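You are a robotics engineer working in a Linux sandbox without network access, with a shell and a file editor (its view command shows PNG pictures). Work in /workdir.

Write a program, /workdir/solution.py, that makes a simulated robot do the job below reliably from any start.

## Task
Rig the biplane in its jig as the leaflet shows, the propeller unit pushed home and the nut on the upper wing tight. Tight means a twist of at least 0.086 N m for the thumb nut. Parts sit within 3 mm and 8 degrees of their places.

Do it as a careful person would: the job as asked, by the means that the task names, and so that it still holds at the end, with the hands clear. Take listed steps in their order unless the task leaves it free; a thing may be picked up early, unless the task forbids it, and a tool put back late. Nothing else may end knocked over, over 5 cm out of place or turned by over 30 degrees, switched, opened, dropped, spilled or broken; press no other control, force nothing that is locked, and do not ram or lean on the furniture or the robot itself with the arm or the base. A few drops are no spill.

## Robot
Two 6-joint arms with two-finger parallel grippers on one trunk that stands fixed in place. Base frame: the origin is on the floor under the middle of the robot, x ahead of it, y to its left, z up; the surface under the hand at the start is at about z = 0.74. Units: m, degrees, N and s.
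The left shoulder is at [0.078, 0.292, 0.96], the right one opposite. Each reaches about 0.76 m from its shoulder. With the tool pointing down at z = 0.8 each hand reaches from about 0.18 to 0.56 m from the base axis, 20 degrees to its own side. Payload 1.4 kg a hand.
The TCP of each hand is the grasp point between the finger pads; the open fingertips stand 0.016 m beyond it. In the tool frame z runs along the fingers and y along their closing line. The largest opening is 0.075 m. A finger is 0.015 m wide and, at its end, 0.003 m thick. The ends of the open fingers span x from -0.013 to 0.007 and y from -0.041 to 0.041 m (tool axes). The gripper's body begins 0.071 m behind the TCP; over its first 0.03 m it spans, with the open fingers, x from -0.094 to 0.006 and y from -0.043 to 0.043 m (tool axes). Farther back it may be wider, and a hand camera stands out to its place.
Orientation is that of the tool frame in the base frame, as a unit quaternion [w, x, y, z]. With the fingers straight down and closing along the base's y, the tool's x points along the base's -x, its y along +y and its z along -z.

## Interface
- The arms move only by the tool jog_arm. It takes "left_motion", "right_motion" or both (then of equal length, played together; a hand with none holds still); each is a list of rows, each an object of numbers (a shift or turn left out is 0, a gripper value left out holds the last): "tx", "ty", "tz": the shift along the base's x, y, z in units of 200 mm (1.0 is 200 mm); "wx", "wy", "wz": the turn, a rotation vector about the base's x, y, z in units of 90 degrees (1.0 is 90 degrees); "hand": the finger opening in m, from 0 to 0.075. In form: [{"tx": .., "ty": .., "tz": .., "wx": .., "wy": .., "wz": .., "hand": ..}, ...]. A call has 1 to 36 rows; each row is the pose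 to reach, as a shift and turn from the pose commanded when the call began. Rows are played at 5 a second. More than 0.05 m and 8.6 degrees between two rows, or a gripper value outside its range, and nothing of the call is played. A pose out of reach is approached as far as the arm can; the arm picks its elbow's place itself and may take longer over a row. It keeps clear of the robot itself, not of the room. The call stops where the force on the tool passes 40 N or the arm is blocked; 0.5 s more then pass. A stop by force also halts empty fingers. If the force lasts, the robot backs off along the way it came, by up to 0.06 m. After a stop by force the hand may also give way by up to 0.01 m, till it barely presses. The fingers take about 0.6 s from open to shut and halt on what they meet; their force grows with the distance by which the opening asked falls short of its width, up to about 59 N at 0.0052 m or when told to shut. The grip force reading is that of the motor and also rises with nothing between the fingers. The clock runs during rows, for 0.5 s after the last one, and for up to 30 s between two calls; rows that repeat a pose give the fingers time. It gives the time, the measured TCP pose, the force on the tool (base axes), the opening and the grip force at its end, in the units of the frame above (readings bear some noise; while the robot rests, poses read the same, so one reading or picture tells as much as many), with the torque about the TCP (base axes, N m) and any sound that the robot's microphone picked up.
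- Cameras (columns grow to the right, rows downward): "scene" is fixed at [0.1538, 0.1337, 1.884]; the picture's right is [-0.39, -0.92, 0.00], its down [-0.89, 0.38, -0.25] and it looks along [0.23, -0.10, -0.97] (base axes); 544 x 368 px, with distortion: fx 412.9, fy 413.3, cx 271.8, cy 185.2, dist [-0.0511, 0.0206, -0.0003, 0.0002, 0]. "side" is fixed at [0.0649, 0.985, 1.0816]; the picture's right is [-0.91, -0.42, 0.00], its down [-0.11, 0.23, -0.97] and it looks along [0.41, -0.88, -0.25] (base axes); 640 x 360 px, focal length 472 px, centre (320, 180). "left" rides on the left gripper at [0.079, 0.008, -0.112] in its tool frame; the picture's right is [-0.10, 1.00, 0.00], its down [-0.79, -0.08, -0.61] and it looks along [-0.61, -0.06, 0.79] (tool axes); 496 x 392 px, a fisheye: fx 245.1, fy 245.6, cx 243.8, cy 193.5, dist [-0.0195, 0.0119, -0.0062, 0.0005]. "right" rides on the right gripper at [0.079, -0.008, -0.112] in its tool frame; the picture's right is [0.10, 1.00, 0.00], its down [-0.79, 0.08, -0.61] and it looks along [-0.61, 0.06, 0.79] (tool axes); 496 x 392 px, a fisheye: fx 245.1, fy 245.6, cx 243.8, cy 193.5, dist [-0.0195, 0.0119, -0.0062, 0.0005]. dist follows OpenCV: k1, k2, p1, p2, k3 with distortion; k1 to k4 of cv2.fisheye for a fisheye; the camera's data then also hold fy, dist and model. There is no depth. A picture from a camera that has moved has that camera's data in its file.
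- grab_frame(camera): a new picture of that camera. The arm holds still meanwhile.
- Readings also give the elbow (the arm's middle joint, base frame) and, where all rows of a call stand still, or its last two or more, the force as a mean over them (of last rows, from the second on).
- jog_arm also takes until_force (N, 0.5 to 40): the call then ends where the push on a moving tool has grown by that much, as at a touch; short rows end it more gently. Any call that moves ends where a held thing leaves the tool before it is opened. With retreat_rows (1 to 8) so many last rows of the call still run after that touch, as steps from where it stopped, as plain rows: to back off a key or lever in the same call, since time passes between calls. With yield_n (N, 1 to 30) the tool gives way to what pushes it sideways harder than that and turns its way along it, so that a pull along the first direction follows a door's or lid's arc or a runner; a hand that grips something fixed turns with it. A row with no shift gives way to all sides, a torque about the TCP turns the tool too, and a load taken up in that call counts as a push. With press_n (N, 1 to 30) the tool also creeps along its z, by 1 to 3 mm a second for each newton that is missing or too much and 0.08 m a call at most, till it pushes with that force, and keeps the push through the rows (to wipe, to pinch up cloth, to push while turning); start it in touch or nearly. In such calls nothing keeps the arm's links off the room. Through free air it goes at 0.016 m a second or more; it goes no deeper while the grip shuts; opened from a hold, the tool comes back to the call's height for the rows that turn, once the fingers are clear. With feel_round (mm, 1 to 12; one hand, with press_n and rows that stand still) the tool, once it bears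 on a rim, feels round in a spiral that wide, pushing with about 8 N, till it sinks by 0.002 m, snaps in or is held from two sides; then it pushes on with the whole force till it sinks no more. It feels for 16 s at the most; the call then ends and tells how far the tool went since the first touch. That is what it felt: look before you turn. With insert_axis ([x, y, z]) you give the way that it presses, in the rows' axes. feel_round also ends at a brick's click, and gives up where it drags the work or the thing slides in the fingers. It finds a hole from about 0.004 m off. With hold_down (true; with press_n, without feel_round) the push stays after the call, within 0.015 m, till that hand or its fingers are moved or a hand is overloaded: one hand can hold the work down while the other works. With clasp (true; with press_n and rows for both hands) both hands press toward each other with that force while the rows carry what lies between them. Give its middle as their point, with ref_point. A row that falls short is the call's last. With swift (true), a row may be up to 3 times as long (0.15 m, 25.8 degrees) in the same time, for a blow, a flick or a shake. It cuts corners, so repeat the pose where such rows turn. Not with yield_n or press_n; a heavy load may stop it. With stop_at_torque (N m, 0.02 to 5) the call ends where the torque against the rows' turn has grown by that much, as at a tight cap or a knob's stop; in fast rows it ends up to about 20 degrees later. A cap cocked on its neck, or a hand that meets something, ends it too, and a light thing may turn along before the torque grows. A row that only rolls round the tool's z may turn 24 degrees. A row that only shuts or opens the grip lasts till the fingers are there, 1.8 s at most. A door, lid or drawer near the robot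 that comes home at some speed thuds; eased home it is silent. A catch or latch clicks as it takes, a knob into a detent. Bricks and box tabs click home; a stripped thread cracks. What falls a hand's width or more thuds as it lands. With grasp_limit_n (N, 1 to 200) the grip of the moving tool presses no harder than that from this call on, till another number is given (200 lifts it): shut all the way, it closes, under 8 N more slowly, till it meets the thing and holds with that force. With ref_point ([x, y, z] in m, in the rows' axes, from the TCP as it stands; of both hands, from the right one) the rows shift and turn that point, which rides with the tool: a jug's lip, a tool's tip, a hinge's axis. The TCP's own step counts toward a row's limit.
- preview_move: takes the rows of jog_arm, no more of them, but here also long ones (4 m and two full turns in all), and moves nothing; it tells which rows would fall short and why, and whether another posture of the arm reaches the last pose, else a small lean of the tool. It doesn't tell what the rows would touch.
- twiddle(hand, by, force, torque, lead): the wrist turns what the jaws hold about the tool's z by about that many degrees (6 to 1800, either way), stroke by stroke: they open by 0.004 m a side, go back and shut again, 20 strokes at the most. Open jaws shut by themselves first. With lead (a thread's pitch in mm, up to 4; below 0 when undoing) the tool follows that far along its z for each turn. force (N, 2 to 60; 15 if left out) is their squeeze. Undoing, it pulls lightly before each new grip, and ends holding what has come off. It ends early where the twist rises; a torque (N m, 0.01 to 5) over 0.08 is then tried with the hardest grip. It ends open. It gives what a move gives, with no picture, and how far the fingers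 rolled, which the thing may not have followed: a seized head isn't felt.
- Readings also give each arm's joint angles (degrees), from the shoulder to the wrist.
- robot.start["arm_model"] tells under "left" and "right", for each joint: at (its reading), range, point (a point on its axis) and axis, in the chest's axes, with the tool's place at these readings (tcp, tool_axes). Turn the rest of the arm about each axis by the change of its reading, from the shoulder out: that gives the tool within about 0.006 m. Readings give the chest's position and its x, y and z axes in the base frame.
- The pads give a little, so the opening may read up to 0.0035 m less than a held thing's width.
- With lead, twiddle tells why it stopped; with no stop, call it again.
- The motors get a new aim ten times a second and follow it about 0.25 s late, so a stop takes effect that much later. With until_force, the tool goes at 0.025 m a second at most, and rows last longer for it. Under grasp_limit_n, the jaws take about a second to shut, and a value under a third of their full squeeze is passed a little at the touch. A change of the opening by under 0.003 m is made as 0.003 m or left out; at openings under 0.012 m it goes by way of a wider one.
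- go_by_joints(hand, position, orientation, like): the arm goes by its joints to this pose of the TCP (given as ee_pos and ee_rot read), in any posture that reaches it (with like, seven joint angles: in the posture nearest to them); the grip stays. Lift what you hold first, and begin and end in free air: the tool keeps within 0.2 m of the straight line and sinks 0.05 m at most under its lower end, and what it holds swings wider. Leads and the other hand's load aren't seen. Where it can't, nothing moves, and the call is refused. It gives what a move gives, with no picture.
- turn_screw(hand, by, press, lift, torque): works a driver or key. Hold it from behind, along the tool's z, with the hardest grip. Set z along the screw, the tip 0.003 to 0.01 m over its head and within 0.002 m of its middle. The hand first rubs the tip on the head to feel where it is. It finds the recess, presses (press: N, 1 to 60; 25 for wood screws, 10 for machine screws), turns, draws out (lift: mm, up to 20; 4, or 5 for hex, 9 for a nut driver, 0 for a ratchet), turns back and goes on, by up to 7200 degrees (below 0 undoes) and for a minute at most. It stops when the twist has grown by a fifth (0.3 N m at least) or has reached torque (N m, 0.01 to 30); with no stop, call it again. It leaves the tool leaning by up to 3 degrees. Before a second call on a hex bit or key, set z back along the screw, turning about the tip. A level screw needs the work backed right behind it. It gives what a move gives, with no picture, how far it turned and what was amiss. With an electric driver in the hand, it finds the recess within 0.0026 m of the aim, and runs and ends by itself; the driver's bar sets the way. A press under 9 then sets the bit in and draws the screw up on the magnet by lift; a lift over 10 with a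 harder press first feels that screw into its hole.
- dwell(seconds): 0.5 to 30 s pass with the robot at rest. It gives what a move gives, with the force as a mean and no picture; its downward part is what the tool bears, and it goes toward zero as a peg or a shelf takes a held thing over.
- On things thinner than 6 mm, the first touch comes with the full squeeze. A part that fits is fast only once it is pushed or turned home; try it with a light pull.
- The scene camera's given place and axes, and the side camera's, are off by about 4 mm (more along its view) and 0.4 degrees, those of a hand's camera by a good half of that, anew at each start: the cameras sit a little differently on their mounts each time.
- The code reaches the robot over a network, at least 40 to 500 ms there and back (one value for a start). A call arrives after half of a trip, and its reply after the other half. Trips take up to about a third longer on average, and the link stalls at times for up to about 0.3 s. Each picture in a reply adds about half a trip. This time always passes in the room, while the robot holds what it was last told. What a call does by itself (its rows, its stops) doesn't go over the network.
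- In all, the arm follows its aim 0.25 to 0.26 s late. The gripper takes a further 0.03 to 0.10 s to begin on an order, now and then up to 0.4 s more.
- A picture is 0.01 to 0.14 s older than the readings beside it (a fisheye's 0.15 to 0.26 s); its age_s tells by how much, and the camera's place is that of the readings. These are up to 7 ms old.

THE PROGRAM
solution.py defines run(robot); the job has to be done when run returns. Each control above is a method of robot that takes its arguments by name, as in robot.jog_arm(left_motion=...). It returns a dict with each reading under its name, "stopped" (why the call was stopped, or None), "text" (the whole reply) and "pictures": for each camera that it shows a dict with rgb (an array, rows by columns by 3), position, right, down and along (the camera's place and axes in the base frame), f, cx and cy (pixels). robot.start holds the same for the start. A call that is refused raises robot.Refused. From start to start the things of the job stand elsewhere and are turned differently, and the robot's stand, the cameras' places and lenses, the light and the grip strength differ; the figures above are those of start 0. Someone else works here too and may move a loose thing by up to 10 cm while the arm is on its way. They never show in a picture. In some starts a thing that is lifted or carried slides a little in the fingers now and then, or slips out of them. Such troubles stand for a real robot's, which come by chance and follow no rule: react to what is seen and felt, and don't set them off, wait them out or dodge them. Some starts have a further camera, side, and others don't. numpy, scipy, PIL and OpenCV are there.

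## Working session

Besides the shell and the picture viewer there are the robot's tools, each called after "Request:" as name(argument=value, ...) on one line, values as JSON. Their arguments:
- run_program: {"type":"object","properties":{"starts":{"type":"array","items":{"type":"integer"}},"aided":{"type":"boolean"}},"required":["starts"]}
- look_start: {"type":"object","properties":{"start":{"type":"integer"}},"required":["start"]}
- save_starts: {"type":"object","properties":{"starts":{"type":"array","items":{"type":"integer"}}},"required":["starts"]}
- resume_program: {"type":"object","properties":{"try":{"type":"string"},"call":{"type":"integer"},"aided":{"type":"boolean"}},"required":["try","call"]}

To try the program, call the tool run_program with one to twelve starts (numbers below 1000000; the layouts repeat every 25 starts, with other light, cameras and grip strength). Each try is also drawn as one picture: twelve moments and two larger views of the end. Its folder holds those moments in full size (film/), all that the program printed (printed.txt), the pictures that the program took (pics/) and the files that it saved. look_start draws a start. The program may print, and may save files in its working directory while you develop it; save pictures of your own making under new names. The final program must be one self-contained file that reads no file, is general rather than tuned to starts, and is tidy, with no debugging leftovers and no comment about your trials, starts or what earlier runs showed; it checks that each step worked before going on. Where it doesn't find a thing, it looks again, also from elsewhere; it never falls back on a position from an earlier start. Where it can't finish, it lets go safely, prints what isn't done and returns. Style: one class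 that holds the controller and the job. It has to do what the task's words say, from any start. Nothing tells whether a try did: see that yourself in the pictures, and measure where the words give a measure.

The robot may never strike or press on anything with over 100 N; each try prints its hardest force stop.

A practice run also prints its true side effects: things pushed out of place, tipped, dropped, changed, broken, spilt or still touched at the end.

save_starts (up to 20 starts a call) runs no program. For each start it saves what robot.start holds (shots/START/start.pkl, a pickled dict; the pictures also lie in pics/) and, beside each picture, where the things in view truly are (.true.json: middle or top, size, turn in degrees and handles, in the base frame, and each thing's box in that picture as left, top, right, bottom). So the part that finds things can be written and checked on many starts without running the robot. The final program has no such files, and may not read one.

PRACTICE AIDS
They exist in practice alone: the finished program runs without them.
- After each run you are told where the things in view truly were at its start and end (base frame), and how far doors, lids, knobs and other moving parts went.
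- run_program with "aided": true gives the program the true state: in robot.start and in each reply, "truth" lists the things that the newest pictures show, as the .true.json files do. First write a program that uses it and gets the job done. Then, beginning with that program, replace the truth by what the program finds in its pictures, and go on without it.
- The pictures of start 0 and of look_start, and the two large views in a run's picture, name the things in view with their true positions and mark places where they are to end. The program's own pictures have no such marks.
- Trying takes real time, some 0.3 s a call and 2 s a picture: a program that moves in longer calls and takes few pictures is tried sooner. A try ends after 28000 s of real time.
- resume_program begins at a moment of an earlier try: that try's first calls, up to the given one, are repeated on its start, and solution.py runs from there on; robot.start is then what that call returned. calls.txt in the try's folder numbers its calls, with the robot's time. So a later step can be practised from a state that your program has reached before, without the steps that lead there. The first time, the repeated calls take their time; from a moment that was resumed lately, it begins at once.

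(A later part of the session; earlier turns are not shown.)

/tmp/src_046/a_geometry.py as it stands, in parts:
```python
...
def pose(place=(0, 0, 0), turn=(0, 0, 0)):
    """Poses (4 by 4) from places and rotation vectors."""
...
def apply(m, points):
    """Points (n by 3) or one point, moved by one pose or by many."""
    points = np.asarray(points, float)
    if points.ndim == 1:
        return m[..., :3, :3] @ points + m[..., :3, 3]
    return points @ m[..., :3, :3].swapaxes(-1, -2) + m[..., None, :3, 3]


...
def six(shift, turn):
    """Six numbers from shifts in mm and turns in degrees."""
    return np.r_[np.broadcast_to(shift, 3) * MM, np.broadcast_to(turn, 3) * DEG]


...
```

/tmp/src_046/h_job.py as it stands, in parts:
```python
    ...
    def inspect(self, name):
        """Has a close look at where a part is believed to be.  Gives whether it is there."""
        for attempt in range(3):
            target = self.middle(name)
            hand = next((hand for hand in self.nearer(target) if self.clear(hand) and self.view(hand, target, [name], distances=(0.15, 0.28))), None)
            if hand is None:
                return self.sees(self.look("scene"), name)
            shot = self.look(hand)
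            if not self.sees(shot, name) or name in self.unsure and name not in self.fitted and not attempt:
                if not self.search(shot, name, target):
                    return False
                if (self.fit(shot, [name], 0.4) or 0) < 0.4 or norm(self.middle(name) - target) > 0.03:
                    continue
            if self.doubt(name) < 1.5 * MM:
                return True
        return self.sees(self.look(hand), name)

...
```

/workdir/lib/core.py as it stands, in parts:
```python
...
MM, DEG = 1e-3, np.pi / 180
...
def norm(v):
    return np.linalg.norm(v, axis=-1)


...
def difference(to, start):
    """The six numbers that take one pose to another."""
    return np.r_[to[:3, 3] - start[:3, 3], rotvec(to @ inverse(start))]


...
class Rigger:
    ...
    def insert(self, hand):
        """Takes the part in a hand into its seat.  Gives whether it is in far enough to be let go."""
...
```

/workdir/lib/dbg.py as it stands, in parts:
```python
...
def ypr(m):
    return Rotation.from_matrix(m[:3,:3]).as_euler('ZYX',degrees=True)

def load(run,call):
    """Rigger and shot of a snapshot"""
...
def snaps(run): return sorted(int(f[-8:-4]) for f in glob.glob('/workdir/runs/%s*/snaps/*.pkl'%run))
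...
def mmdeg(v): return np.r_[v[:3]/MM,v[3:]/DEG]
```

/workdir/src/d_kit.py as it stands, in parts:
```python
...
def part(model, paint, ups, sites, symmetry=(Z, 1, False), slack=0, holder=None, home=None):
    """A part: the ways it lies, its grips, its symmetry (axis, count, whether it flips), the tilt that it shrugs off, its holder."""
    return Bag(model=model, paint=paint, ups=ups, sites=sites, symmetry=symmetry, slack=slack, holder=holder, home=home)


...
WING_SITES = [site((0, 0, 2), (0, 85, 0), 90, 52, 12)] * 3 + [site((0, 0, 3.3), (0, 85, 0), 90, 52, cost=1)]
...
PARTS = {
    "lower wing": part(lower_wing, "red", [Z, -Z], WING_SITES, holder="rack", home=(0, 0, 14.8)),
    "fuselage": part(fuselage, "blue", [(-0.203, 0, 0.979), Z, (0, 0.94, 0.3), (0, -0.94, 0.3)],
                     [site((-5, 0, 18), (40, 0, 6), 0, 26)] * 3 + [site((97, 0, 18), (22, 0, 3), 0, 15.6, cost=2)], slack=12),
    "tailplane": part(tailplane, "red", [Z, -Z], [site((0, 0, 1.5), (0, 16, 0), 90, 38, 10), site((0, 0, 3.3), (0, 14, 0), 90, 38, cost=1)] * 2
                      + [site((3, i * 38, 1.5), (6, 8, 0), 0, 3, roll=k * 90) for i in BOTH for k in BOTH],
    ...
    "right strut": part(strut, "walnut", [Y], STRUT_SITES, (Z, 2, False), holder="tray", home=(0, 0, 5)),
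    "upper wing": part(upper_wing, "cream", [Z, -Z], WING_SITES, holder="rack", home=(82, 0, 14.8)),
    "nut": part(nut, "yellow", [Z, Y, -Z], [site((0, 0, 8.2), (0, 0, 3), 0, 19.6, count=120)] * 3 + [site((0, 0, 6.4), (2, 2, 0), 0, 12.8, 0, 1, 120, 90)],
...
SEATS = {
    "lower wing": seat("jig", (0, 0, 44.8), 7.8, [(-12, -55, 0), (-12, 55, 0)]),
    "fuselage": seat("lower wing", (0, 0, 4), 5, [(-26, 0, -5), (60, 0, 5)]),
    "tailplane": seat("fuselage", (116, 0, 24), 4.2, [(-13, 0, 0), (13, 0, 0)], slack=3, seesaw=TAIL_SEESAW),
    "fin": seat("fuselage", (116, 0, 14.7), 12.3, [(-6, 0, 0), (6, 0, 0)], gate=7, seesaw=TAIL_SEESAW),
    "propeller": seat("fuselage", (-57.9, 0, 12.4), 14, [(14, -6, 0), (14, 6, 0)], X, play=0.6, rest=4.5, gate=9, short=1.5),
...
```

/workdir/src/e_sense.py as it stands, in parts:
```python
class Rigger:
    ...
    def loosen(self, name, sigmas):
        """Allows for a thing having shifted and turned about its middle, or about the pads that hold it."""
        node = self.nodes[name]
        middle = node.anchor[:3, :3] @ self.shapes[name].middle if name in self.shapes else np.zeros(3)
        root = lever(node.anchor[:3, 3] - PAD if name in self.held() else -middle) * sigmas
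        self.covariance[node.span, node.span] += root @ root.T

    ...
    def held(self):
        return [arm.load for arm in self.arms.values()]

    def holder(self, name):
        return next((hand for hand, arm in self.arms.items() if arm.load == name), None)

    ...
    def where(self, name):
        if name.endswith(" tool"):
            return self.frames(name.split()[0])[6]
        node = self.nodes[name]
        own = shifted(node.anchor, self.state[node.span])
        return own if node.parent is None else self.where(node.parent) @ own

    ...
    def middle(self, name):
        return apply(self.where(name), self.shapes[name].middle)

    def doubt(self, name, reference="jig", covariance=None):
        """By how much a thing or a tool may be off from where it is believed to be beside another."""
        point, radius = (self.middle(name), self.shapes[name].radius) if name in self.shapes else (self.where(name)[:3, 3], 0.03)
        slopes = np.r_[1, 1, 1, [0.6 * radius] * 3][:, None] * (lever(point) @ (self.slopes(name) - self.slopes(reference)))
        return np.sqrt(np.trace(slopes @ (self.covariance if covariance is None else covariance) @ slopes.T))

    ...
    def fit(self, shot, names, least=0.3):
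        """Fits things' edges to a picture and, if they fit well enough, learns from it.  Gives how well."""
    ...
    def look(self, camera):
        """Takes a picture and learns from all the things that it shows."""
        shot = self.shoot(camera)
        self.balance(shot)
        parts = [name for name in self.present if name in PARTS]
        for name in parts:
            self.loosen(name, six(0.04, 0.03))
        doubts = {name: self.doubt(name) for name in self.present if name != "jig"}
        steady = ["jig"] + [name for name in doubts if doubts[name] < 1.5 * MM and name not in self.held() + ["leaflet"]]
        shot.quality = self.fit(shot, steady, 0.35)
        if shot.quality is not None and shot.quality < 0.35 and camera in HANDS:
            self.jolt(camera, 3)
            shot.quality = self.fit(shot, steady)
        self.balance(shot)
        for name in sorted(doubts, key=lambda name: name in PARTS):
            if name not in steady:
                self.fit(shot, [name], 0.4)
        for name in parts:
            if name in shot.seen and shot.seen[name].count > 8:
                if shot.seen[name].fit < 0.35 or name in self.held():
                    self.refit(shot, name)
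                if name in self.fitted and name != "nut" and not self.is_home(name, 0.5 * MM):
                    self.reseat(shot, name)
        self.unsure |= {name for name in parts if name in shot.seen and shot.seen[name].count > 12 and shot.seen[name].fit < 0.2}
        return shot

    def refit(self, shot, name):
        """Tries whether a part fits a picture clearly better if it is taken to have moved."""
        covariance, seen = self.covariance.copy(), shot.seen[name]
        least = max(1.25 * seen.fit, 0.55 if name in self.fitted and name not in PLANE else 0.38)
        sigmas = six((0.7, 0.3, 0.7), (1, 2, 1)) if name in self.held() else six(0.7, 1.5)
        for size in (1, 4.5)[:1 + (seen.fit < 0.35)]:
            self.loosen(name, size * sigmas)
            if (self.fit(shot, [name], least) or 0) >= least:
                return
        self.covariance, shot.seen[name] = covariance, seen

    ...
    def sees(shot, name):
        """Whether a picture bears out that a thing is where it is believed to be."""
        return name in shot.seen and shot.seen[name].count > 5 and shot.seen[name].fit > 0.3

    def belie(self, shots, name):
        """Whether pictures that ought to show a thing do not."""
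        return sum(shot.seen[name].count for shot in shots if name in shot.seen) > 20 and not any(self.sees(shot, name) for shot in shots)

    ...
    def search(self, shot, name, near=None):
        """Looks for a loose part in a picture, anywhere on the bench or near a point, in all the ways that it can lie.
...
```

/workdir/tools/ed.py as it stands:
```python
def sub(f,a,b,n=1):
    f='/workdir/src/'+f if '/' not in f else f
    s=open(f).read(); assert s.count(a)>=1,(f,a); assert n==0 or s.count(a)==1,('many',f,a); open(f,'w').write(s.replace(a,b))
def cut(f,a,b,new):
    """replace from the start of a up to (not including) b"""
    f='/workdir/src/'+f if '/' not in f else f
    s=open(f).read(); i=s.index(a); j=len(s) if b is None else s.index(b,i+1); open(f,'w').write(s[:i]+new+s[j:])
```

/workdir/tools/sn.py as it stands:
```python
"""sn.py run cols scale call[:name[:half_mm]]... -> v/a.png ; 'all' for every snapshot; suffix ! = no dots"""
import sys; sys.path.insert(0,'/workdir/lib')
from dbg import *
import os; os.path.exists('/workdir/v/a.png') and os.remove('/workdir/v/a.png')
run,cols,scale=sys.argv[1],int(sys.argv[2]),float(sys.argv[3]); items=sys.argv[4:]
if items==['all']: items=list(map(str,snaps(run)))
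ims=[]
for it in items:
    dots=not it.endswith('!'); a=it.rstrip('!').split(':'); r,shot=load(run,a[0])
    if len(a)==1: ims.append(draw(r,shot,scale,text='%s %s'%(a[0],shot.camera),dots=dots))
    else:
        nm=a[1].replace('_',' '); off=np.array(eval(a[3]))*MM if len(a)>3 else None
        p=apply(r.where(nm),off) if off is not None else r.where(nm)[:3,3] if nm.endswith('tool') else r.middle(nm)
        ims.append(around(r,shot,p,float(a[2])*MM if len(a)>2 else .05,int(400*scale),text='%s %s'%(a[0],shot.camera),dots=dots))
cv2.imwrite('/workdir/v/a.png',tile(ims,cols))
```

```bash
cd /workdir; export OMP_NUM_THREADS=1 OPENBLAS_NUM_THREADS=1; cat > /tmp/uw.py <<'E'
import sys; sys.path.insert(0,'/workdir/lib')
from dbg import *
run=sys.argv[1]
for c in [c for c in snaps(run) if c<int(sys.argv[2])][::int(sys.argv[3])]:
    r,shot=load(run,c)
    s=shot.seen.get('upper wing')
    if s and 'upper wing' in r.present: print(c,shot.camera,'%d/%.2f'%(s.count,s.fit),r.where('upper wing')[:3,3]/MM,'rack',r.where('rack')[:3,3]/MM, 'doubt %.1f'%(r.doubt('upper wing')/MM))
E
python3 /tmp/uw.py 046_start422 60 1 | head -24; python3 tools/sn.py 046_start422 2 1.5 $(ls runs/046_start422/snaps | head -1 | cut -c1-4):rack:220 $(ls runs/046_start422/snaps | head -1 | cut -c1-4):rack:220! 
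```

```text
3 scene 43/0.87 [480.42 276.44 754.81] rack [398.34 275.9  740.01] doubt 2.1
4 left 35/0.71 [480.32 276.21 754.86] rack [398.25 276.02 740.  ] doubt 1.6
7 right 9/0.54 [480.27 276.28 754.86] rack [398.2  276.06 739.99] doubt 1.5
9 left 38/0.88 [479.93 276.18 754.91] rack [398.11 276.01 739.98] doubt 1.1
11 left 94/0.62 [479.93 276.22 754.99] rack [397.93 276.01 740.  ] doubt 0.6
13 left 12/0.75 [479.72 276.28 754.95] rack [397.59 276.02 740.  ] doubt 0.6
15 left 87/0.63 [479.66 276.25 755.04] rack [397.38 276.07 739.99] doubt 0.5
18 right 18/0.73 [479.66 276.23 755.03] rack [397.39 276.06 739.99] doubt 0.5
31 right 7/0.58 [479.71 276.2  755.01] rack [397.45 276.03 739.98] doubt 0.5
41 left 89/0.66 [479.82 276.33 755.03] rack [397.45 276.12 739.95] doubt 0.5
44 left 57/0.70 [479.77 276.3  755.05] rack [397.52 276.19 739.93] doubt 0.4
46 left 60/0.65 [479.75 276.32 755.05] rack [397.55 276.23 739.92] doubt 0.4
50 left 61/0.72 [479.72 276.31 755.07] rack [397.59 276.24 739.91] doubt 0.4
53 left 57/0.73 [479.76 276.31 755.05] rack [397.62 276.28 739.9 ] doubt 0.4
55 left 20/0.77 [479.54 276.34 755.03] rack [397.42 276.32 739.9 ] doubt 0.4
58 left 20/0.76 [479.35 276.37 755.03] rack [397.28 276.34 739.9 ] doubt 0.4
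```

View /workdir/v/a.png

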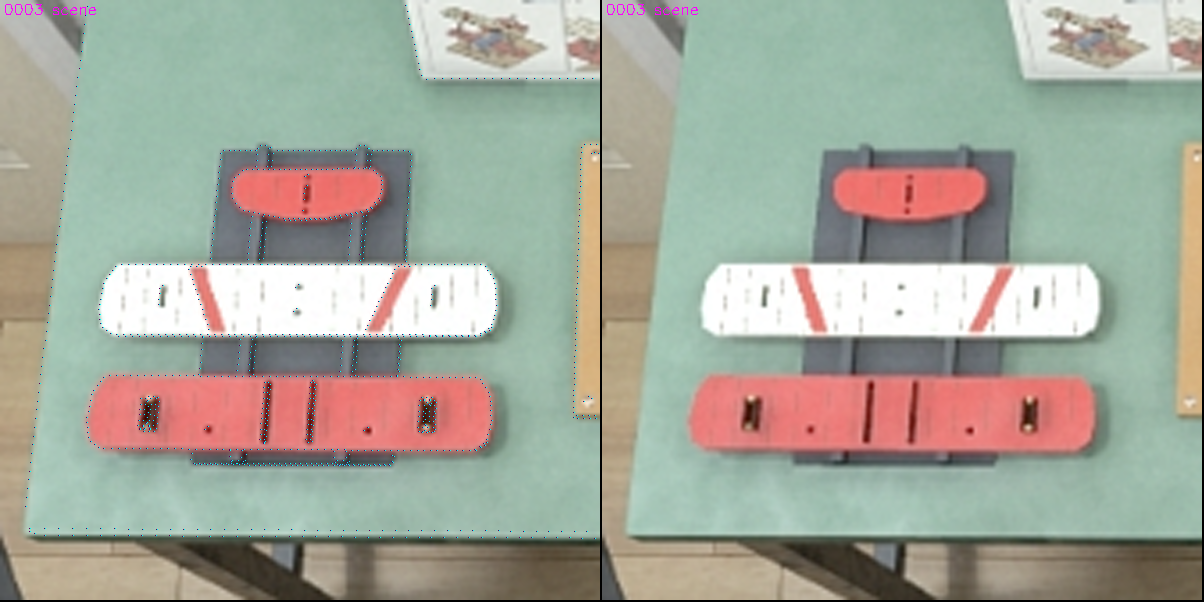

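```bash
cd /workdir; export OMP_NUM_THREADS=1 OPENBLAS_NUM_THREADS=1; cat > /tmp/uw.py <<'E'
import sys; sys.path.insert(0,'/workdir/lib')
from dbg import *
run=sys.argv[1]; last=None
for c in [c for c in snaps(run) if c<int(sys.argv[2])][::int(sys.argv[3])]:
    r,shot=load(run,c)
    s=shot.seen.get('upper wing')
    if s and 'upper wing' in r.present:
        p=r.where('upper wing')[:3,3]/MM
        if last is None or norm(p-last)>0.7: print(c,shot.camera,'%d/%.2f'%(s.count,s.fit),p,ypr(r.where('upper wing')), 'doubt %.1f'%(r.doubt('upper wing')/MM)); last=p
E
python3 /tmp/uw.py 046_start422 720 1 | head -30; grep -E "refit upper|search upper|inspect upper" runs/046_start422/log.txt | head -12 | cut -c1-120; echo; grep -c "refit upper" runs/046_*/log.txt;  grep -hE "refit " runs/046_*/log.txt | awk '{print $3,$4}' | sed 's/ [0-9].*//' | sort | uniq -c
```

```text
3 scene 43/0.87 [480.42 276.44 754.81] [ 0.21 -0.01  0.36] doubt 2.1
13 left 12/0.75 [479.72 276.28 754.95] [0.16 0.5  0.06] doubt 0.6
308 left 15/0.47 [480.   276.73 755.42] [ 0.71  0.42 -0.38] doubt 2.4
314 left 9/0.48 [479.84 278.05 755.99] [-1.46 -2.14 -6.77] doubt 9.5
317 left 9/0.48 [480.02 278.89 756.28] [-1.03 -3.18 -6.34] doubt 8.4
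320 left 10/0.56 [480.1  280.47 756.87] [-0.37 -4.79 -5.73] doubt 7.5
323 left 9/0.56 [480.76 281.31 757.38] [-0.35 -5.05 -5.14] doubt 7.2
328 left 9/0.51 [481.41 282.18 757.84] [-0.28 -5.5  -4.55] doubt 6.9
335 left 9/0.54 [481.72 283.1  758.41] [-0.11 -5.8  -3.97] doubt 6.5
343 left 9/0.55 [482.36 283.96 758.9 ] [-0.01 -6.4  -3.41] doubt 6.1
358 right 26/0.45 [481.43 286.19 757.2 ] [ 0.95 -4.95 -2.88] doubt 2.0
423 right 37/0.42 [481.1  286.64 755.96] [ 0.59 -3.15 -1.78] doubt 2.3
426 left 14/0.56 [481.09 289.32 755.49] [-2.78  1.06 -2.15] doubt 5.4
428 right 36/0.48 [478.58 289.03 756.53] [-4.03  3.08 -2.63] doubt 3.0
429 left 17/0.52 [479.42 289.13 756.26] [-4.29  2.89 -2.74] doubt 2.7
439 right 33/0.48 [478.49 289.35 756.7 ] [-3.87  3.53 -2.43] doubt 2.1
465 right 6/0.64 [478.26 289.81 757.3 ] [-3.54  3.86 -2.17] doubt 1.2
473 right 19/0.59 [479.08 289.71 756.88] [-3.91  3.76 -2.36] doubt 0.8
480 right 10/0.64 [479.62 289.6  756.27] [-3.12  2.74 -0.94] doubt 1.4
491 right 21/0.46 [480.44 289.73 756.01] [-0.53  2.03 -0.28] doubt 2.5
667 right 14/0.50 [478.96 290.37 756.84] [-0.88 -1.18 -4.57] doubt 6.5
674 right 17/0.53 [478.79 290.98 757.21] [-0.68 -1.63 -4.25] doubt 5.0
685 right 16/0.54 [478.47 292.25 757.16] [-0.54 -0.92 -3.83] doubt 4.2
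686 left 59/0.48 [480.31 298.74 754.15] [-0.77 -0.37 -3.28] doubt 1.9
693 left 59/0.48 [480.87 299.68 753.78] [-0.88 -0.45 -3.09] doubt 1.4
714 left 114/0.24 [480.25 299.72 754.31] [-0.93  0.28 -2.81] doubt 0.4
[295] refit upper wing 0.27 -> 0.44 [ 0.04  0.06  0.08 -0.44  0.52  0.44]
[314] refit upper wing 0.33 -> 0.48 [-0.15  1.34  0.58 -6.41 -2.52 -2.27]
[423] refit upper wing 0.31 -> 0.42 [-0.35  0.44 -1.24  1.07  1.81 -0.28]
[426] refit upper wing 0.34 -> 0.56 [-0.    2.69 -0.46 -0.28  4.2  -3.37]
[475] refit upper wing 0.26 -> 0.52 [ 0.14 -0.22 -0.11  1.51 -0.92  0.4 ]
[491] refit upper wing 0.34 -> 0.46 [-0.09  0.03 -0.02  0.67 -0.44  2.53]
[667] refit upper wing 0.32 -> 0.50 [-0.89  0.83  0.92 -4.25 -5.12 -0.6 ]
[703] inspect upper wing True [ 13.29 328.39  14.33  -1.2   -0.01  -3.  ] doubt 0.6
[710] inspect upper wing True [ 12.79 328.45  14.6   -1.05   0.23  -2.86] doubt 0.4
[719] inspect upper wing True [ 12.65 328.36  14.62  -1.03   0.24  -2.87] doubt 0.3
[727] refit upper wing 0.31 -> 0.39 [-1.18 -0.68  2.59 -1.86  4.01 -3.62]
[727] inspect upper wing True [ 11.32 327.74  17.23  -4.64   4.2   -4.88] doubt 1.4

runs/046_start400/log.txt:0
runs/046_start402/log.txt:2
runs/046_start403/log.txt:0
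runs/046_start404/log.txt:0
runs/046_start405/log.txt:0
runs/046_start411/log.txt:3
runs/046_start413/log.txt:0
runs/046_start416/log.txt:0
runs/046_start418/log.txt:2
runs/046_start421/log.txt:1
runs/046_start422/log.txt:65
runs/046_start424/log.txt:0
      2 fin
     51 fuselage
      3 left strut
     18 lower wing
     18 nut
      7 propeller
     16 pylon
     11 right strut
     20 tailplane
     73 upper wing
```

```bash
cd /workdir; export OMP_NUM_THREADS=1 OPENBLAS_NUM_THREADS=1; python3 - <<'E'
import sys; sys.path.insert(0,'tools')
from ed import *
sub('e_sense.py','''            if name in shot.seen and shot.seen[name].count > 8:
                if shot.seen[name].fit < 0.35''','''            if name in shot.seen and shot.seen[name].count > 8 + 200 * self.shapes[name].radius * (name not in self.fitted + self.held()):
                if shot.seen[name].fit < 0.35''')
cut('e_sense.py','''        sigmas = six((0.7, 0.3, 0.7), (1, 2, 1)) if name in self.held() else six(0.7, 1.5)
''','''            if (self.fit(shot, [name], least) or 0) >= least:''','''        sigmas = six((0.7, 0.3, 0.7), (1, 2, 1)) if name in self.held() else six(0.7, 1.5)
        slid = [six(80 * self.shapes[name].radius * (X + Z), 0.3)] * (name in self.held() and self.fits_partly(shot, name))
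        for doubt in [sigmas] + slid + [4.5 * sigmas] * int(seen.fit < 0.35):
            self.loosen(name, doubt)
''')
sub('e_sense.py','''    def belie(self, shots, name):''','''    def fits_partly(self, shot, name):
        """Whether a part fits a picture no better than it would after sliding along its length."""
        return bool(shot.seen[name].fit < 0.3 + 2 * self.shapes[name].radius)

    def belie(self, shots, name):''')
sub('h_job.py','''            if not self.sees(shot, name) or name in self.unsure and name not in self.fitted and not attempt:''','''            if not self.sees(shot, name) or name not in self.fitted and not attempt and (name in self.unsure or self.fits_partly(shot, name)):''')
E
grep -n "^def six" -A4 src/a_geometry.py; python3 build.py; cat > /tmp/sl.py <<'E'
import sys,re; sys.path.insert(0,'/workdir/lib')
from dbg import *
rng=np.random.default_rng(1)
res={}
for run in ['046_start400','046_start403','046_start405','046_start413','046_start418','046_start424']:
    log=open('/workdir/runs/%s/log.txt'%run).read()
    for name in ('lower wing','upper wing','tailplane','fuselage'):
        c0=int(re.findall(r'\[(\d+)\] MARK ready '+name,log)[0])
        cs=[c for c in snaps(run) if c>c0][:2]
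        for off in (0,5,-10,15,-25):
            if name=='tailplane' and abs(off)>10: continue
            line=[]
            for c in cs:
                r,shot=load(run,c)
                if not r.holder(name): continue
                true=r.where(name); n=r.nodes[name]
                n.anchor=n.anchor@pose((X if name=='fuselage' else Y)*off*MM)
                r.shoot=lambda cam: Bag(**{**vars(shot),'tint':np.zeros(3),'seen':{}})
                s=r.look(shot.camera)
                err=norm(apply(r.where(name),SEATS[name].keys)-apply(true,SEATS[name].keys)).max()/MM
                res.setdefault((name,off),[]).append('%s%.0f/%.2f'%('*' if shot.camera==r.holder(name) else '',err,s.seen[name].fit if name in s.seen else 0))
for k,v in res.items(): print(k,' '.join(v))
E
time python3 /tmp/sl.py
```

```text
113:def six(shift, turn):
114-    """Six numbers from shifts in mm and turns in degrees."""
115-    return np.r_[np.broadcast_to(shift, 3) * MM, np.broadcast_to(turn, 3) * DEG]
116-
117-
('lower wing', 0) *0/0.45 0/0.50 *0/0.60 0/0.58 *0/0.56 0/0.49 *0/0.50 0/0.51 *0/0.43 0/0.45 *0/0.36 0/0.41
('lower wing', 5) *0/0.45 3/0.41 *1/0.60 0/0.58 *0/0.56 1/0.48 *0/0.49 4/0.46 *1/0.43 5/0.38 *5/0.29 1/0.41
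('lower wing', -10) *10/0.41 0/0.49 *1/0.60 0/0.58 *0/0.55 1/0.48 *0/0.50 0/0.50 *1/0.43 10/0.37 *10/0.40 0/0.41
('lower wing', 15) *0/0.46 0/0.49 *1/0.60 0/0.58 *0/0.55 0/0.48 *0/0.50 0/0.51 *1/0.43 1/0.46 *15/0.27 0/0.41
('lower wing', -25) *25/0.28 25/0.24 *1/0.60 25/0.28 *25/0.31 25/0.22 *0/0.50 0/0.51 *0/0.43 7/0.45 *25/0.29 0/0.41
('upper wing', 0) *0/0.79 0/0.82 *0/0.86 0/0.81 *0/0.86 0/0.81 *0/0.84 0/0.82 *0/0.77 0/0.83 *0/0.79 0/0.79
('upper wing', 5) *1/0.80 5/0.69 *0/0.86 4/0.82 *1/0.76 3/0.77 *0/0.84 5/0.63 *0/0.78 5/0.71 *1/0.80 5/0.66
('upper wing', -10) *1/0.79 1/0.82 *0/0.86 10/0.76 *0/0.86 0/0.80 *0/0.84 10/0.58 *0/0.78 0/0.82 *1/0.80 11/0.70
('upper wing', 15) *1/0.79 15/0.61 *0/0.86 0/0.81 *0/0.86 0/0.80 *0/0.84 15/0.63 *0/0.77 15/0.62 *1/0.80 15/0.62
('upper wing', -25) *25/0.39 25/0.52 *0/0.86 0/0.80 *0/0.86 0/0.81 *25/0.32 25/0.57 *25/0.47 25/0.56 *1/0.80 25/0.51
('tailplane', 0) *0/0.41 0/0.60 *0/0.39 0/0.00 *0/0.67 0/0.68 *0/0.47 0/0.55 *0/0.62 0/0.66 *0/0.40 0/0.62
('tailplane', 5) *5/0.40 5/0.52 *5/0.38 5/0.00 *4/0.50 5/0.57 *5/0.41 5/0.55 *4/0.47 5/0.49 *5/0.40 5/0.55
('tailplane', -10) *10/0.36 1/0.54 *10/0.34 10/0.00 *1/0.68 10/0.45 *10/0.37 4/0.50 *1/0.64 10/0.45 *10/0.33 10/0.47
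('fuselage', 0) *0/0.47 0/0.61 *0/0.50 0/0.64 *0/0.45 0/0.57 *0/0.38 0/0.69 *0/0.40 0/0.72 *0/0.45 0/0.61
('fuselage', 5) *2/0.45 0/0.61 *0/0.50 1/0.64 *0/0.45 0/0.56 *5/0.20 3/0.60 *0/0.40 2/0.64 *0/0.45 0/0.61
('fuselage', -10) *0/0.47 0/0.61 *0/0.50 0/0.63 *0/0.45 0/0.56 *0/0.38 0/0.69 *0/0.40 0/0.70 *0/0.45 0/0.60
('fuselage', 15) *0/0.47 0/0.62 *0/0.50 0/0.64 *0/0.45 0/0.56 *15/0.13 15/0.38 *0/0.40 0/0.73 *0/0.45 15/0.27
('fuselage', -25) *0/0.47 25/0.26 *25/0.12 25/0.29 *25/0.15 25/0.30 *25/0.11 25/0.40 *25/0.10 25/0.37 *25/0.12 25/0.33
real	1m49.842s
user	1m48.269s
sys	0m0.518s
```

```bash
cd /workdir; export OMP_NUM_THREADS=1 OPENBLAS_NUM_THREADS=1; cat > /tmp/ins.py <<'E'
import sys,re; sys.path.insert(0,'/workdir/lib')
from dbg import *
tot=0
for d in sorted(glob.glob('/workdir/runs/046_*')):
    run=d.split('/')[-1]; log=open(d+'/log.txt').read(); S=set(snaps(run)); n=0
    for c,name in re.findall(r'\[(\d+)\] inspect ([a-z ]+?) True',log):
        c=int(c)
        if c not in S: continue
        r,shot=load(run,c)
        if name in r.fitted or name not in shot.seen or name in r.held(): continue
        tot+=1
        if not r.fits_partly(shot,name) or name in r.unsure: continue
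        n+=1
        if n>5: break
        before=r.where(name); f=shot.seen[name].fit; m=r.middle(name); t=time.time()
        ok=r.search(shot,name,m); q=r.fit(shot,[name],0.4) if ok else 0
        print(run[4:],c,name,'%.2f -> %.2f'%(f,q or 0),ok,mmdeg(difference(r.where(name),before)),'%.1fs'%(time.time()-t))
print(tot)
E
time python3 /tmp/ins.py
```

```text
start400 71 lower wing 0.53 -> 0.53 True [ 0.01 -0.08 -0.01  0.06 -0.01  0.06] 1.1s
start402 60 lower wing 0.48 -> 0.48 True [-0.04 -0.02  0.07  0.02  0.1   0.02] 1.2s
start403 64 lower wing 0.54 -> 0.53 True [ 0.21  0.05 -0.11  0.   -0.07  0.  ] 1.1s
start404 68 lower wing 0.56 -> 0.57 True [-0.03  0.01  0.   -0.02  0.06 -0.02] 1.1s
start405 60 lower wing 0.54 -> 0.72 True [  0.59  -6.62   3.16  -0.7  179.68   0.7 ] 1.1s
start411 65 lower wing 0.42 -> 0.42 True [ 0.01 -0.   -0.02  0.01  0.01 -0.01] 1.1s
start413 59 lower wing 0.49 -> 0.50 True [-0.06  0.02  0.05 -0.01  0.05 -0.02] 1.2s
start416 44 lower wing 0.40 -> 0.42 True [-0.06 -0.01  0.06  0.04 -0.01  0.13] 1.1s
start418 72 lower wing 0.44 -> 0.43 True [ 0.14  0.12 -0.14  0.04 -0.16  0.03] 1.2s
start421 67 lower wing 0.45 -> 0.44 True [ 0.65 -0.15 -0.16 -0.02  0.    0.12] 1.3s
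start421 655 fuselage 0.47 -> 0.47 True [-0.16  0.07  0.07  0.17  0.23 -0.05] 2.2s
start422 41 lower wing 0.46 -> 0.46 True [ 0.08 -0.02 -0.03  0.02  0.13  0.08] 1.2s
start422 703 upper wing 0.37 -> 0.75 True [  -0.29  -23.63    4.91 -176.82    1.11    2.41] 1.0s
start422 710 upper wing 0.36 -> 0.70 True [   1.13  -22.65    3.83   -1.7  -177.49    5.15] 0.9s
start422 719 upper wing 0.37 -> 0.58 True [  4.83  -2.08   3.11 179.19 -11.43  -5.85] 0.9s
start422 727 upper wing 0.39 -> 0.69 True [  1.41 -24.49  -2.89   4.58  -3.7    4.46] 1.0s
start424 88 lower wing 0.40 -> 0.39 True [ 0.27 -0.14 -0.1   0.01  0.21 -0.02] 1.0s
start424 164 fuselage 0.49 -> 0.51 True [ 0.42  0.48 -0.49 -0.14 -0.5  -0.01] 2.0s
199
real	0m23.817s
user	0m22.194s
sys	0m0.809s
```

```bash
cd /workdir; export OMP_NUM_THREADS=1 OPENBLAS_NUM_THREADS=1; python3 - <<'E'
import sys; sys.path.insert(0,'tools')
from ed import *
sub('h_job.py','''name not in self.fitted and not attempt and (name in self.unsure or self.fits_partly(shot, name)):''','''name in self.unsure and name not in self.fitted and not attempt:''')
sub('e_sense.py','''                if shot.seen[name].fit < 0.35 or name in self.held():''','''                if shot.seen[name].fit < 0.35 or name in self.held() or self.fits_partly(shot, name):''')
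sub('e_sense.py','''[six(80 * self.shapes[name].radius * (X + Z), 0.3)] * (name in self.held() and self.fits_partly(shot, name))''','''[six(80 * self.shapes[name].radius * (X + (Z if name in self.held() else Y)), 0.3)] * self.fits_partly(shot, name)''')
sub('e_sense.py','''"""Whether a part fits a picture no better than it would after sliding along its length."""
        return bool(shot.seen[name].fit < 0.3 + 2 * self.shapes[name].radius)''','''"""Whether a part that isn't fitted fits a picture no better than it would after sliding along its length."""
        return name not in self.fitted and bool(shot.seen[name].fit < 0.3 + 2 * self.shapes[name].radius)''')
sub('d_kit.py','''"red", [Z, -Z], WING_SITES''','''"red", [Z], WING_SITES''')
sub('d_kit.py','''"cream", [Z, -Z], WING_SITES''','''"cream", [Z], WING_SITES''')
sub('d_kit.py','''part(tailplane, "red", [Z, -Z],''','''part(tailplane, "red", [Z],''')
E
python3 build.py; cat > /tmp/ins.py <<'E'
import sys,re; sys.path.insert(0,'/workdir/lib')
from dbg import *
for run,calls,name in [('046_start422',(686,693,703,706,710,714,719),'upper wing'),('046_start405',(60,),'lower wing'),('046_start424',(88,),'lower wing'),('046_start416',(44,),'lower wing'),('046_start424',(164,),'fuselage')]:
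    for c in calls:
        r,shot=load(run,c); before=r.where(name); f=shot.seen[name].fit; t=time.time()
        r.shoot=lambda cam: Bag(**{**vars(shot),'tint':np.zeros(3),'seen':{}})
        out=[]
        for k in range(2):
            s=r.look(shot.camera); out.append('%.2f %s'%(s.seen[name].fit,mmdeg(difference(r.where(name),before))[:3]))
        print(run[4:],c,name,'%.2f ->'%f,out,'%.1fs'%((time.time()-t)/2))
E
time python3 /tmp/ins.py;  grep -hE "confirm fin" runs/04[356]_*/log.txt | sed 's/.*gaps \[//; s/\].*//' | awk '{x+=$1;y+=$2;xx+=$1*$1;yy+=$2*$2;n++} END{print n,x/n,y/n,sqrt(xx/n-(x/n)^2),sqrt(yy/n-(y/n)^2)}'
```

```text
start422 686 upper wing 0.48 -> ['0.46 [ 0.51  0.6  -0.35]', '0.48 [ 0.81  0.83 -0.57]'] 0.5s
start422 693 upper wing 0.48 -> ['0.50 [ 0.31  0.42 -0.23]', '0.47 [ 0.54  0.72 -0.4 ]'] 0.4s
start422 703 upper wing 0.37 -> ['0.51 [ 0.78 -0.74  0.07]', '0.51 [ 0.95 -1.11 -0.02]'] 0.2s
start422 706 upper wing 0.26 -> ['0.77 [ -0.75 -23.98   0.47]', '0.78 [ -0.77 -23.91   0.49]'] 0.2s
start422 710 upper wing 0.36 -> ['0.75 [  0.82 -23.44  -0.05]', '0.74 [  0.79 -23.42  -0.04]'] 0.3s
start422 714 upper wing 0.24 -> ['0.78 [ -0.69 -24.16   0.16]', '0.78 [ -0.73 -24.1    0.17]'] 0.2s
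start422 719 upper wing 0.37 -> ['0.72 [ -0.73 -23.11   0.8 ]', '0.71 [ -0.78 -23.1    0.82]'] 0.2s
start405 60 lower wing 0.54 -> ['0.54 [ 0.04  0.01 -0.02]', '0.54 [ 0.07  0.01 -0.04]'] 0.3s
start424 88 lower wing 0.40 -> ['0.40 [ 0.05 -0.05  0.05]', '0.40 [ 0.05 -0.07  0.08]'] 0.3s
start416 44 lower wing 0.40 -> ['0.41 [0.01 0.04 0.04]', '0.41 [0.02 0.08 0.06]'] 0.3s
start424 164 fuselage 0.49 -> ['0.50 [-0.    0.02 -0.14]', '0.51 [ 0.01  0.04 -0.23]'] 0.5s
126 -3.63381 3.59048 30.2981 35.0257
real	0m7.684s
user	0m7.529s
sys	0m0.148s
```

```bash
cd /workdir; python3 - <<'E'
import re,glob,numpy as np
np.set_printoptions(precision=2,suppress=True)
for name in ('lower wing','fuselage','tailplane','fin','pylon','left strut','right strut','upper wing'):
    v=[]
    for f in glob.glob('runs/04[356]_*/log.txt'):
        g=[np.array(m.split(),float).reshape(-1,3).mean(0) for m in re.findall(r'confirm %s gaps \[([^\]]*)\]'%name,open(f).read())]
        g=[x for x in g if np.abs(x).max()<2.5]
        if g: v.append(np.median(g,0))
    v=np.array(v); print(name,len(v),np.median(v,0),v.std(0))
E
```

```text
lower wing 36 [-0.17 -0.03  0.13] [0.22 0.24 0.12]
fuselage 36 [ 0.01 -0.05 -0.07] [0.27 0.18 0.09]
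tailplane 32 [-0.13  0.15 -0.12] [0.3  0.22 0.17]
fin 31 [ 0.13 -0.09 -0.42] [0.27 0.15 0.25]
pylon 28 [0.06 0.02 0.03] [0.4  0.28 0.2 ]
left strut 26 [-0.09  0.16 -0.36] [0.36 0.35 0.31]
right strut 18 [ 0.03  0.19 -0.32] [0.49 0.52 0.26]
upper wing 18 [ 0.13 -0.27  0.14] [0.4  0.58 0.21]
```

```bash
cd /workdir; for d in runs/046_* runs/043_*; do awk '/MARK ready upper wing/{p=1} /MARK inserted upper|TROUBLE/{if(p)exit} p{print}' $d/log.txt | grep -E "swung|shaken|lowered" | python3 -c "
import sys,re,numpy as np
o=[]
for l in sys.stdin:
    g=np.array(re.search(r'gaps \[([^\]]*)',l).group(1).split(),float).reshape(-1,3)
    o.append('%s(%.1f,%.1f|%.1f %.1f)'%(l.split()[1][:2],*g.mean(0)[:2],g[2,2],g[3,2]))
if o: print('${d:5}',' '.join(o[:6]))"; done; grep -h "plan upper wing" runs/046_*/log.txt | awk '{print $5,$6}' | sort | uniq -c
```

```text
046_start400 sw(-0.7,0.7|11.5 10.4) lo(0.5,0.6|0.4 0.3)
046_start402 sw(-0.9,0.2|7.5 11.8) lo(-0.2,-1.6|4.2 1.3) sh(0.5,-0.2|3.5 2.0) lo(-0.7,-1.2|3.8 1.5) sh(0.4,1.7|3.1 1.9) lo(-0.2,-1.4|5.2 1.6)
046_start403 sw(-0.9,0.0|8.8 10.1) lo(-0.3,-0.4|0.3 0.1)
046_start404 sw(-0.8,0.8|6.4 10.4) lo(0.1,-0.2|0.3 0.1)
046_start405 sw(-0.6,0.4|9.2 9.0) lo(0.2,0.4|0.2 0.2)
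046_start411 sw(-0.2,-0.1|8.9 13.1) sh(-0.6,-2.0|1.2 5.3) sw(-0.8,0.4|8.2 11.6) lo(-1.0,-0.8|0.0 0.2)
046_start413 sw(-0.4,0.4|7.9 9.4) lo(-0.0,-0.2|0.1 0.4)
046_start416 sw(-0.3,0.2|8.6 11.8) lo(-0.2,-0.9|2.0 -0.3) sh(-0.0,-0.6|1.6 -0.6)
046_start418 sw(-1.0,0.6|7.5 9.8) lo(0.3,0.3|0.2 0.1)
046_start421 sw(-0.3,-0.1|11.0 10.9) lo(0.2,-0.1|1.3 0.9) sh(0.8,-0.1|0.3 0.3)
046_start422 sw(0.7,-0.1|14.0 13.8) sh(0.8,-0.3|14.1 13.6) sw(0.8,-0.2|9.7 18.9) sh(1.5,-1.4|10.0 18.4) sw(0.9,-0.2|9.2 18.8) sh(0.9,-0.4|9.4 18.4)
046_start424 sw(-0.6,-0.1|10.1 10.9) lo(-0.7,-0.4|0.3 0.2)
043_start201 sw(-0.3,0.3|10.1 11.0) lo(-0.6,-0.6|2.3 1.9) sh(0.2,-0.8|0.6 0.5)
043_start209 sw(-0.5,0.8|2.3 8.9) lo(-0.8,2.7|1.4 6.3) sh(-0.4,4.7|0.5 5.7) lo(-0.6,-0.9|1.5 5.5) sh(-0.1,2.3|0.4 5.7) lo(0.0,1.8|0.7 5.6)
043_start210 sw(-0.6,0.6|6.3 10.8) lo(-0.6,0.0|0.3 0.4)
043_start217 sw(-0.5,0.0|8.9 9.6) lo(0.1,-0.6|0.1 -0.0)
043_start219 sw(-0.9,0.6|7.5 9.8) lo(-0.1,-0.5|0.1 0.5)
043_start220 sw(-0.7,0.6|6.2 8.8) lo(-0.6,-0.3|0.2 -0.0)
     17 left seat
      1 right hand
      2 right seat
```

```bash
cd /workdir; awk '/MARK fitted propeller/{p=1} /MARK fitted pylon/{if(p)exit} p{print}' runs/046_start404/log.txt | grep -E "miss|swung|shaken|lowered|TROUBLE|MARK|plan|take|ABORT" | sed 's/  */ /g; s/clock.*//' | cut -c1-120 | awk 'NR<16 || NR%9==0 || !/miss/' | head -60; grep -n "^JOINT_LOW\|^def leeway\|^def joint_room" -A3 src/a_geometry.py
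```

```text
[439] MARK fitted propeller 
[441] plan pylon right spot 56.9 lean 15 20 at [ 7.12 1.68 11. ] 8.0s
[457] take pylon True width 21.5 force 26.1 off plan [ 0.15 -0.17 -1.02 -0.42 0.05 -0.06]
[474] plan pylon right seat 7.3 lean 44 49 at [ 0. 2.16 15.57] 8.6s
[488] take pylon True width 33.8 force 27.8 off plan [ 0.68 0.57 0.34 -0.36 2.96 0.48]
[494] MARK ready pylon 
[496] miss 3.78 gaps [ 2.7 -3.79 46.22 2.5 -1.08 46.17] rot [0.39 0.19 8.64] doubt 0.70
[499] miss 1.73 gaps [ 1.05 0.09 42.66 0.96 1.1 44.22] rot [-0.51 -4.98 3.21] doubt 0.64
[502] miss 1.41 gaps [ 2.15 0.32 45.68 2.05 1.22 47.29] rot [-0.38 -5.13 2.85] doubt 0.58
[505] miss 2.09 gaps [ 1.13 0.2 45.32 1.04 1.11 46.83] rot [-0.38 -4.81 2.88] doubt 0.55
[508] miss 2.25 gaps [ 0.92 0.31 45.25 0.84 1.2 46.74] rot [-0.33 -4.75 2.82] doubt 0.53
[511] miss 2.30 gaps [ 0.81 0.31 45.04 0.73 1.19 46.5 ] rot [-0.31 -4.65 2.77] doubt 0.51
[514] miss 2.39 gaps [ 0.73 0.38 45.08 0.65 1.26 46.54] rot [-0.29 -4.66 2.79] doubt 0.49
[517] miss 2.42 gaps [ 0.74 0.45 45.14 0.66 1.35 46.61] rot [-0.26 -4.69 2.84] doubt 0.48
[520] miss 2.39 gaps [ 0.77 0.43 45.16 0.69 1.33 46.63] rot [-0.24 -4.72 2.88] doubt 0.47
[529] miss 2.46 gaps [ 0.73 0.5 45.19 0.64 1.43 46.69] rot [-0.21 -4.8 2.96] doubt 0.45
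[556] miss 2.54 gaps [ 0.76 0.76 45.24 0.67 1.74 46.78] rot [-0.35 -4.9 3.1 ] doubt 0.41
[587] miss 1.62 gaps [ 2.66 1.1 45.72 2.56 2.08 47.34] rot [-0.3 -5.17 3.1 ] doubt 0.40
[614] miss 2.46 gaps [ 0.48 0.4 44.13 0.39 1.36 45.61] rot [-0.42 -4.72 3.03] doubt 0.39
[643] miss 1.18 gaps [ 0.79 0.18 41.18 0.76 0.69 42.05] rot [-0.21 -2.77 1.62] doubt 0.38
[671] miss 3.01 gaps [-0.21 0.29 44.07 -0.29 1.19 45.48] rot [-0.35 -4.49 2.87] doubt 0.38
[698] miss 2.80 gaps [ 0.18 0.39 44.65 0.1 1.31 46.1 ] rot [-0.36 -4.63 2.9 ] doubt 0.39
[728] miss 3.17 gaps [-0.56 -0.13 43.48 -0.63 0.78 44.77] rot [-0.35 -4.11 2.88] doubt 0.39
[755] miss 2.25 gaps [ 0.66 0.03 44.38 0.58 0.93 45.79] rot [-0.33 -4.5 2.85] doubt 0.38
[782] miss 1.60 gaps [ 1.33 0.33 44.74 1.28 1.01 45.94] rot [-0.23 -3.84 2.14] doubt 0.39
[801] swung gaps [-0.72 -0.3 32.52 -0.73 0.16 32.93] rot [-0.32 -1.3 1.46] doubt 0.28
[801] MARK entered pylon 
[804] lowered gaps [ 0.68 -0.28 19.12 0.59 0.95 20.5 ] rot [ 1.66 -4.35 4. ] doubt 0.43
[808] shaken gaps [ 0.68 -1.23 11.82 0.62 -0.25 12.85] rot [ 0.33 -3.3 3.14] doubt 0.33
[811] refit tailplane 0.28 -> 0.59 [ 0.6 -0.55 1.3 2.68 -1.68 0.03]
[811] reseat tailplane 0.59 0.58 [ 0.53 -0.15 0.62 0.53 -0.43 0.99]
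[811] lowered gaps [-0.24 -2.07 10.52 -0.34 -1.08 12.17] rot [ 5.13 -5.1 3.41] doubt 0.30
[815] reseat tailplane 0.47 0.58 [ 0.56 -0.44 1.11 0.54 -1.07 1.52]
[815] shaken gaps [-1.55 -2.15 -0.86 -1.59 -1.25 -0. ] rot [ 3.66 -2.63 2.95] doubt 0.28
[817] reseat tailplane 0.58 0.58 [0.79 0.23 0.57 0.79 0.07 0.81]
[818] lowered gaps [ 0. -0.69 0.13 -0.06 0.45 1.03] rot [ 0.33 -2.88 3.65] doubt 0.47
[818] MARK inserted pylon 
124:JOINT_LOW = np.array([-110, -70, -57, -85, -78, -115]) * DEG
125-JOINT_HIGH = np.array([110, 110, 78, 85, 78, 115]) * DEG
126-FLANGE = pose((TOOL[0], 0, -TOOL[1]), 90 * DEG * Y)
127-STIFFNESS = np.array([80, 80, 80, 10, 10, 10.0])
--
184:def joint_room(q):
185-    """How far the joints are from the nearest end of a range."""
186-    return np.minimum(q - JOINT_LOW, JOINT_HIGH - q).min(-1)
187-
--
189:def leeway(q):
190-    """The same, but counting less for a stretched elbow, which has to go far for a little more reach."""
191-    return np.minimum(joint_room(q), (q[..., 2] - JOINT_LOW[2]) / 2)
192-
```

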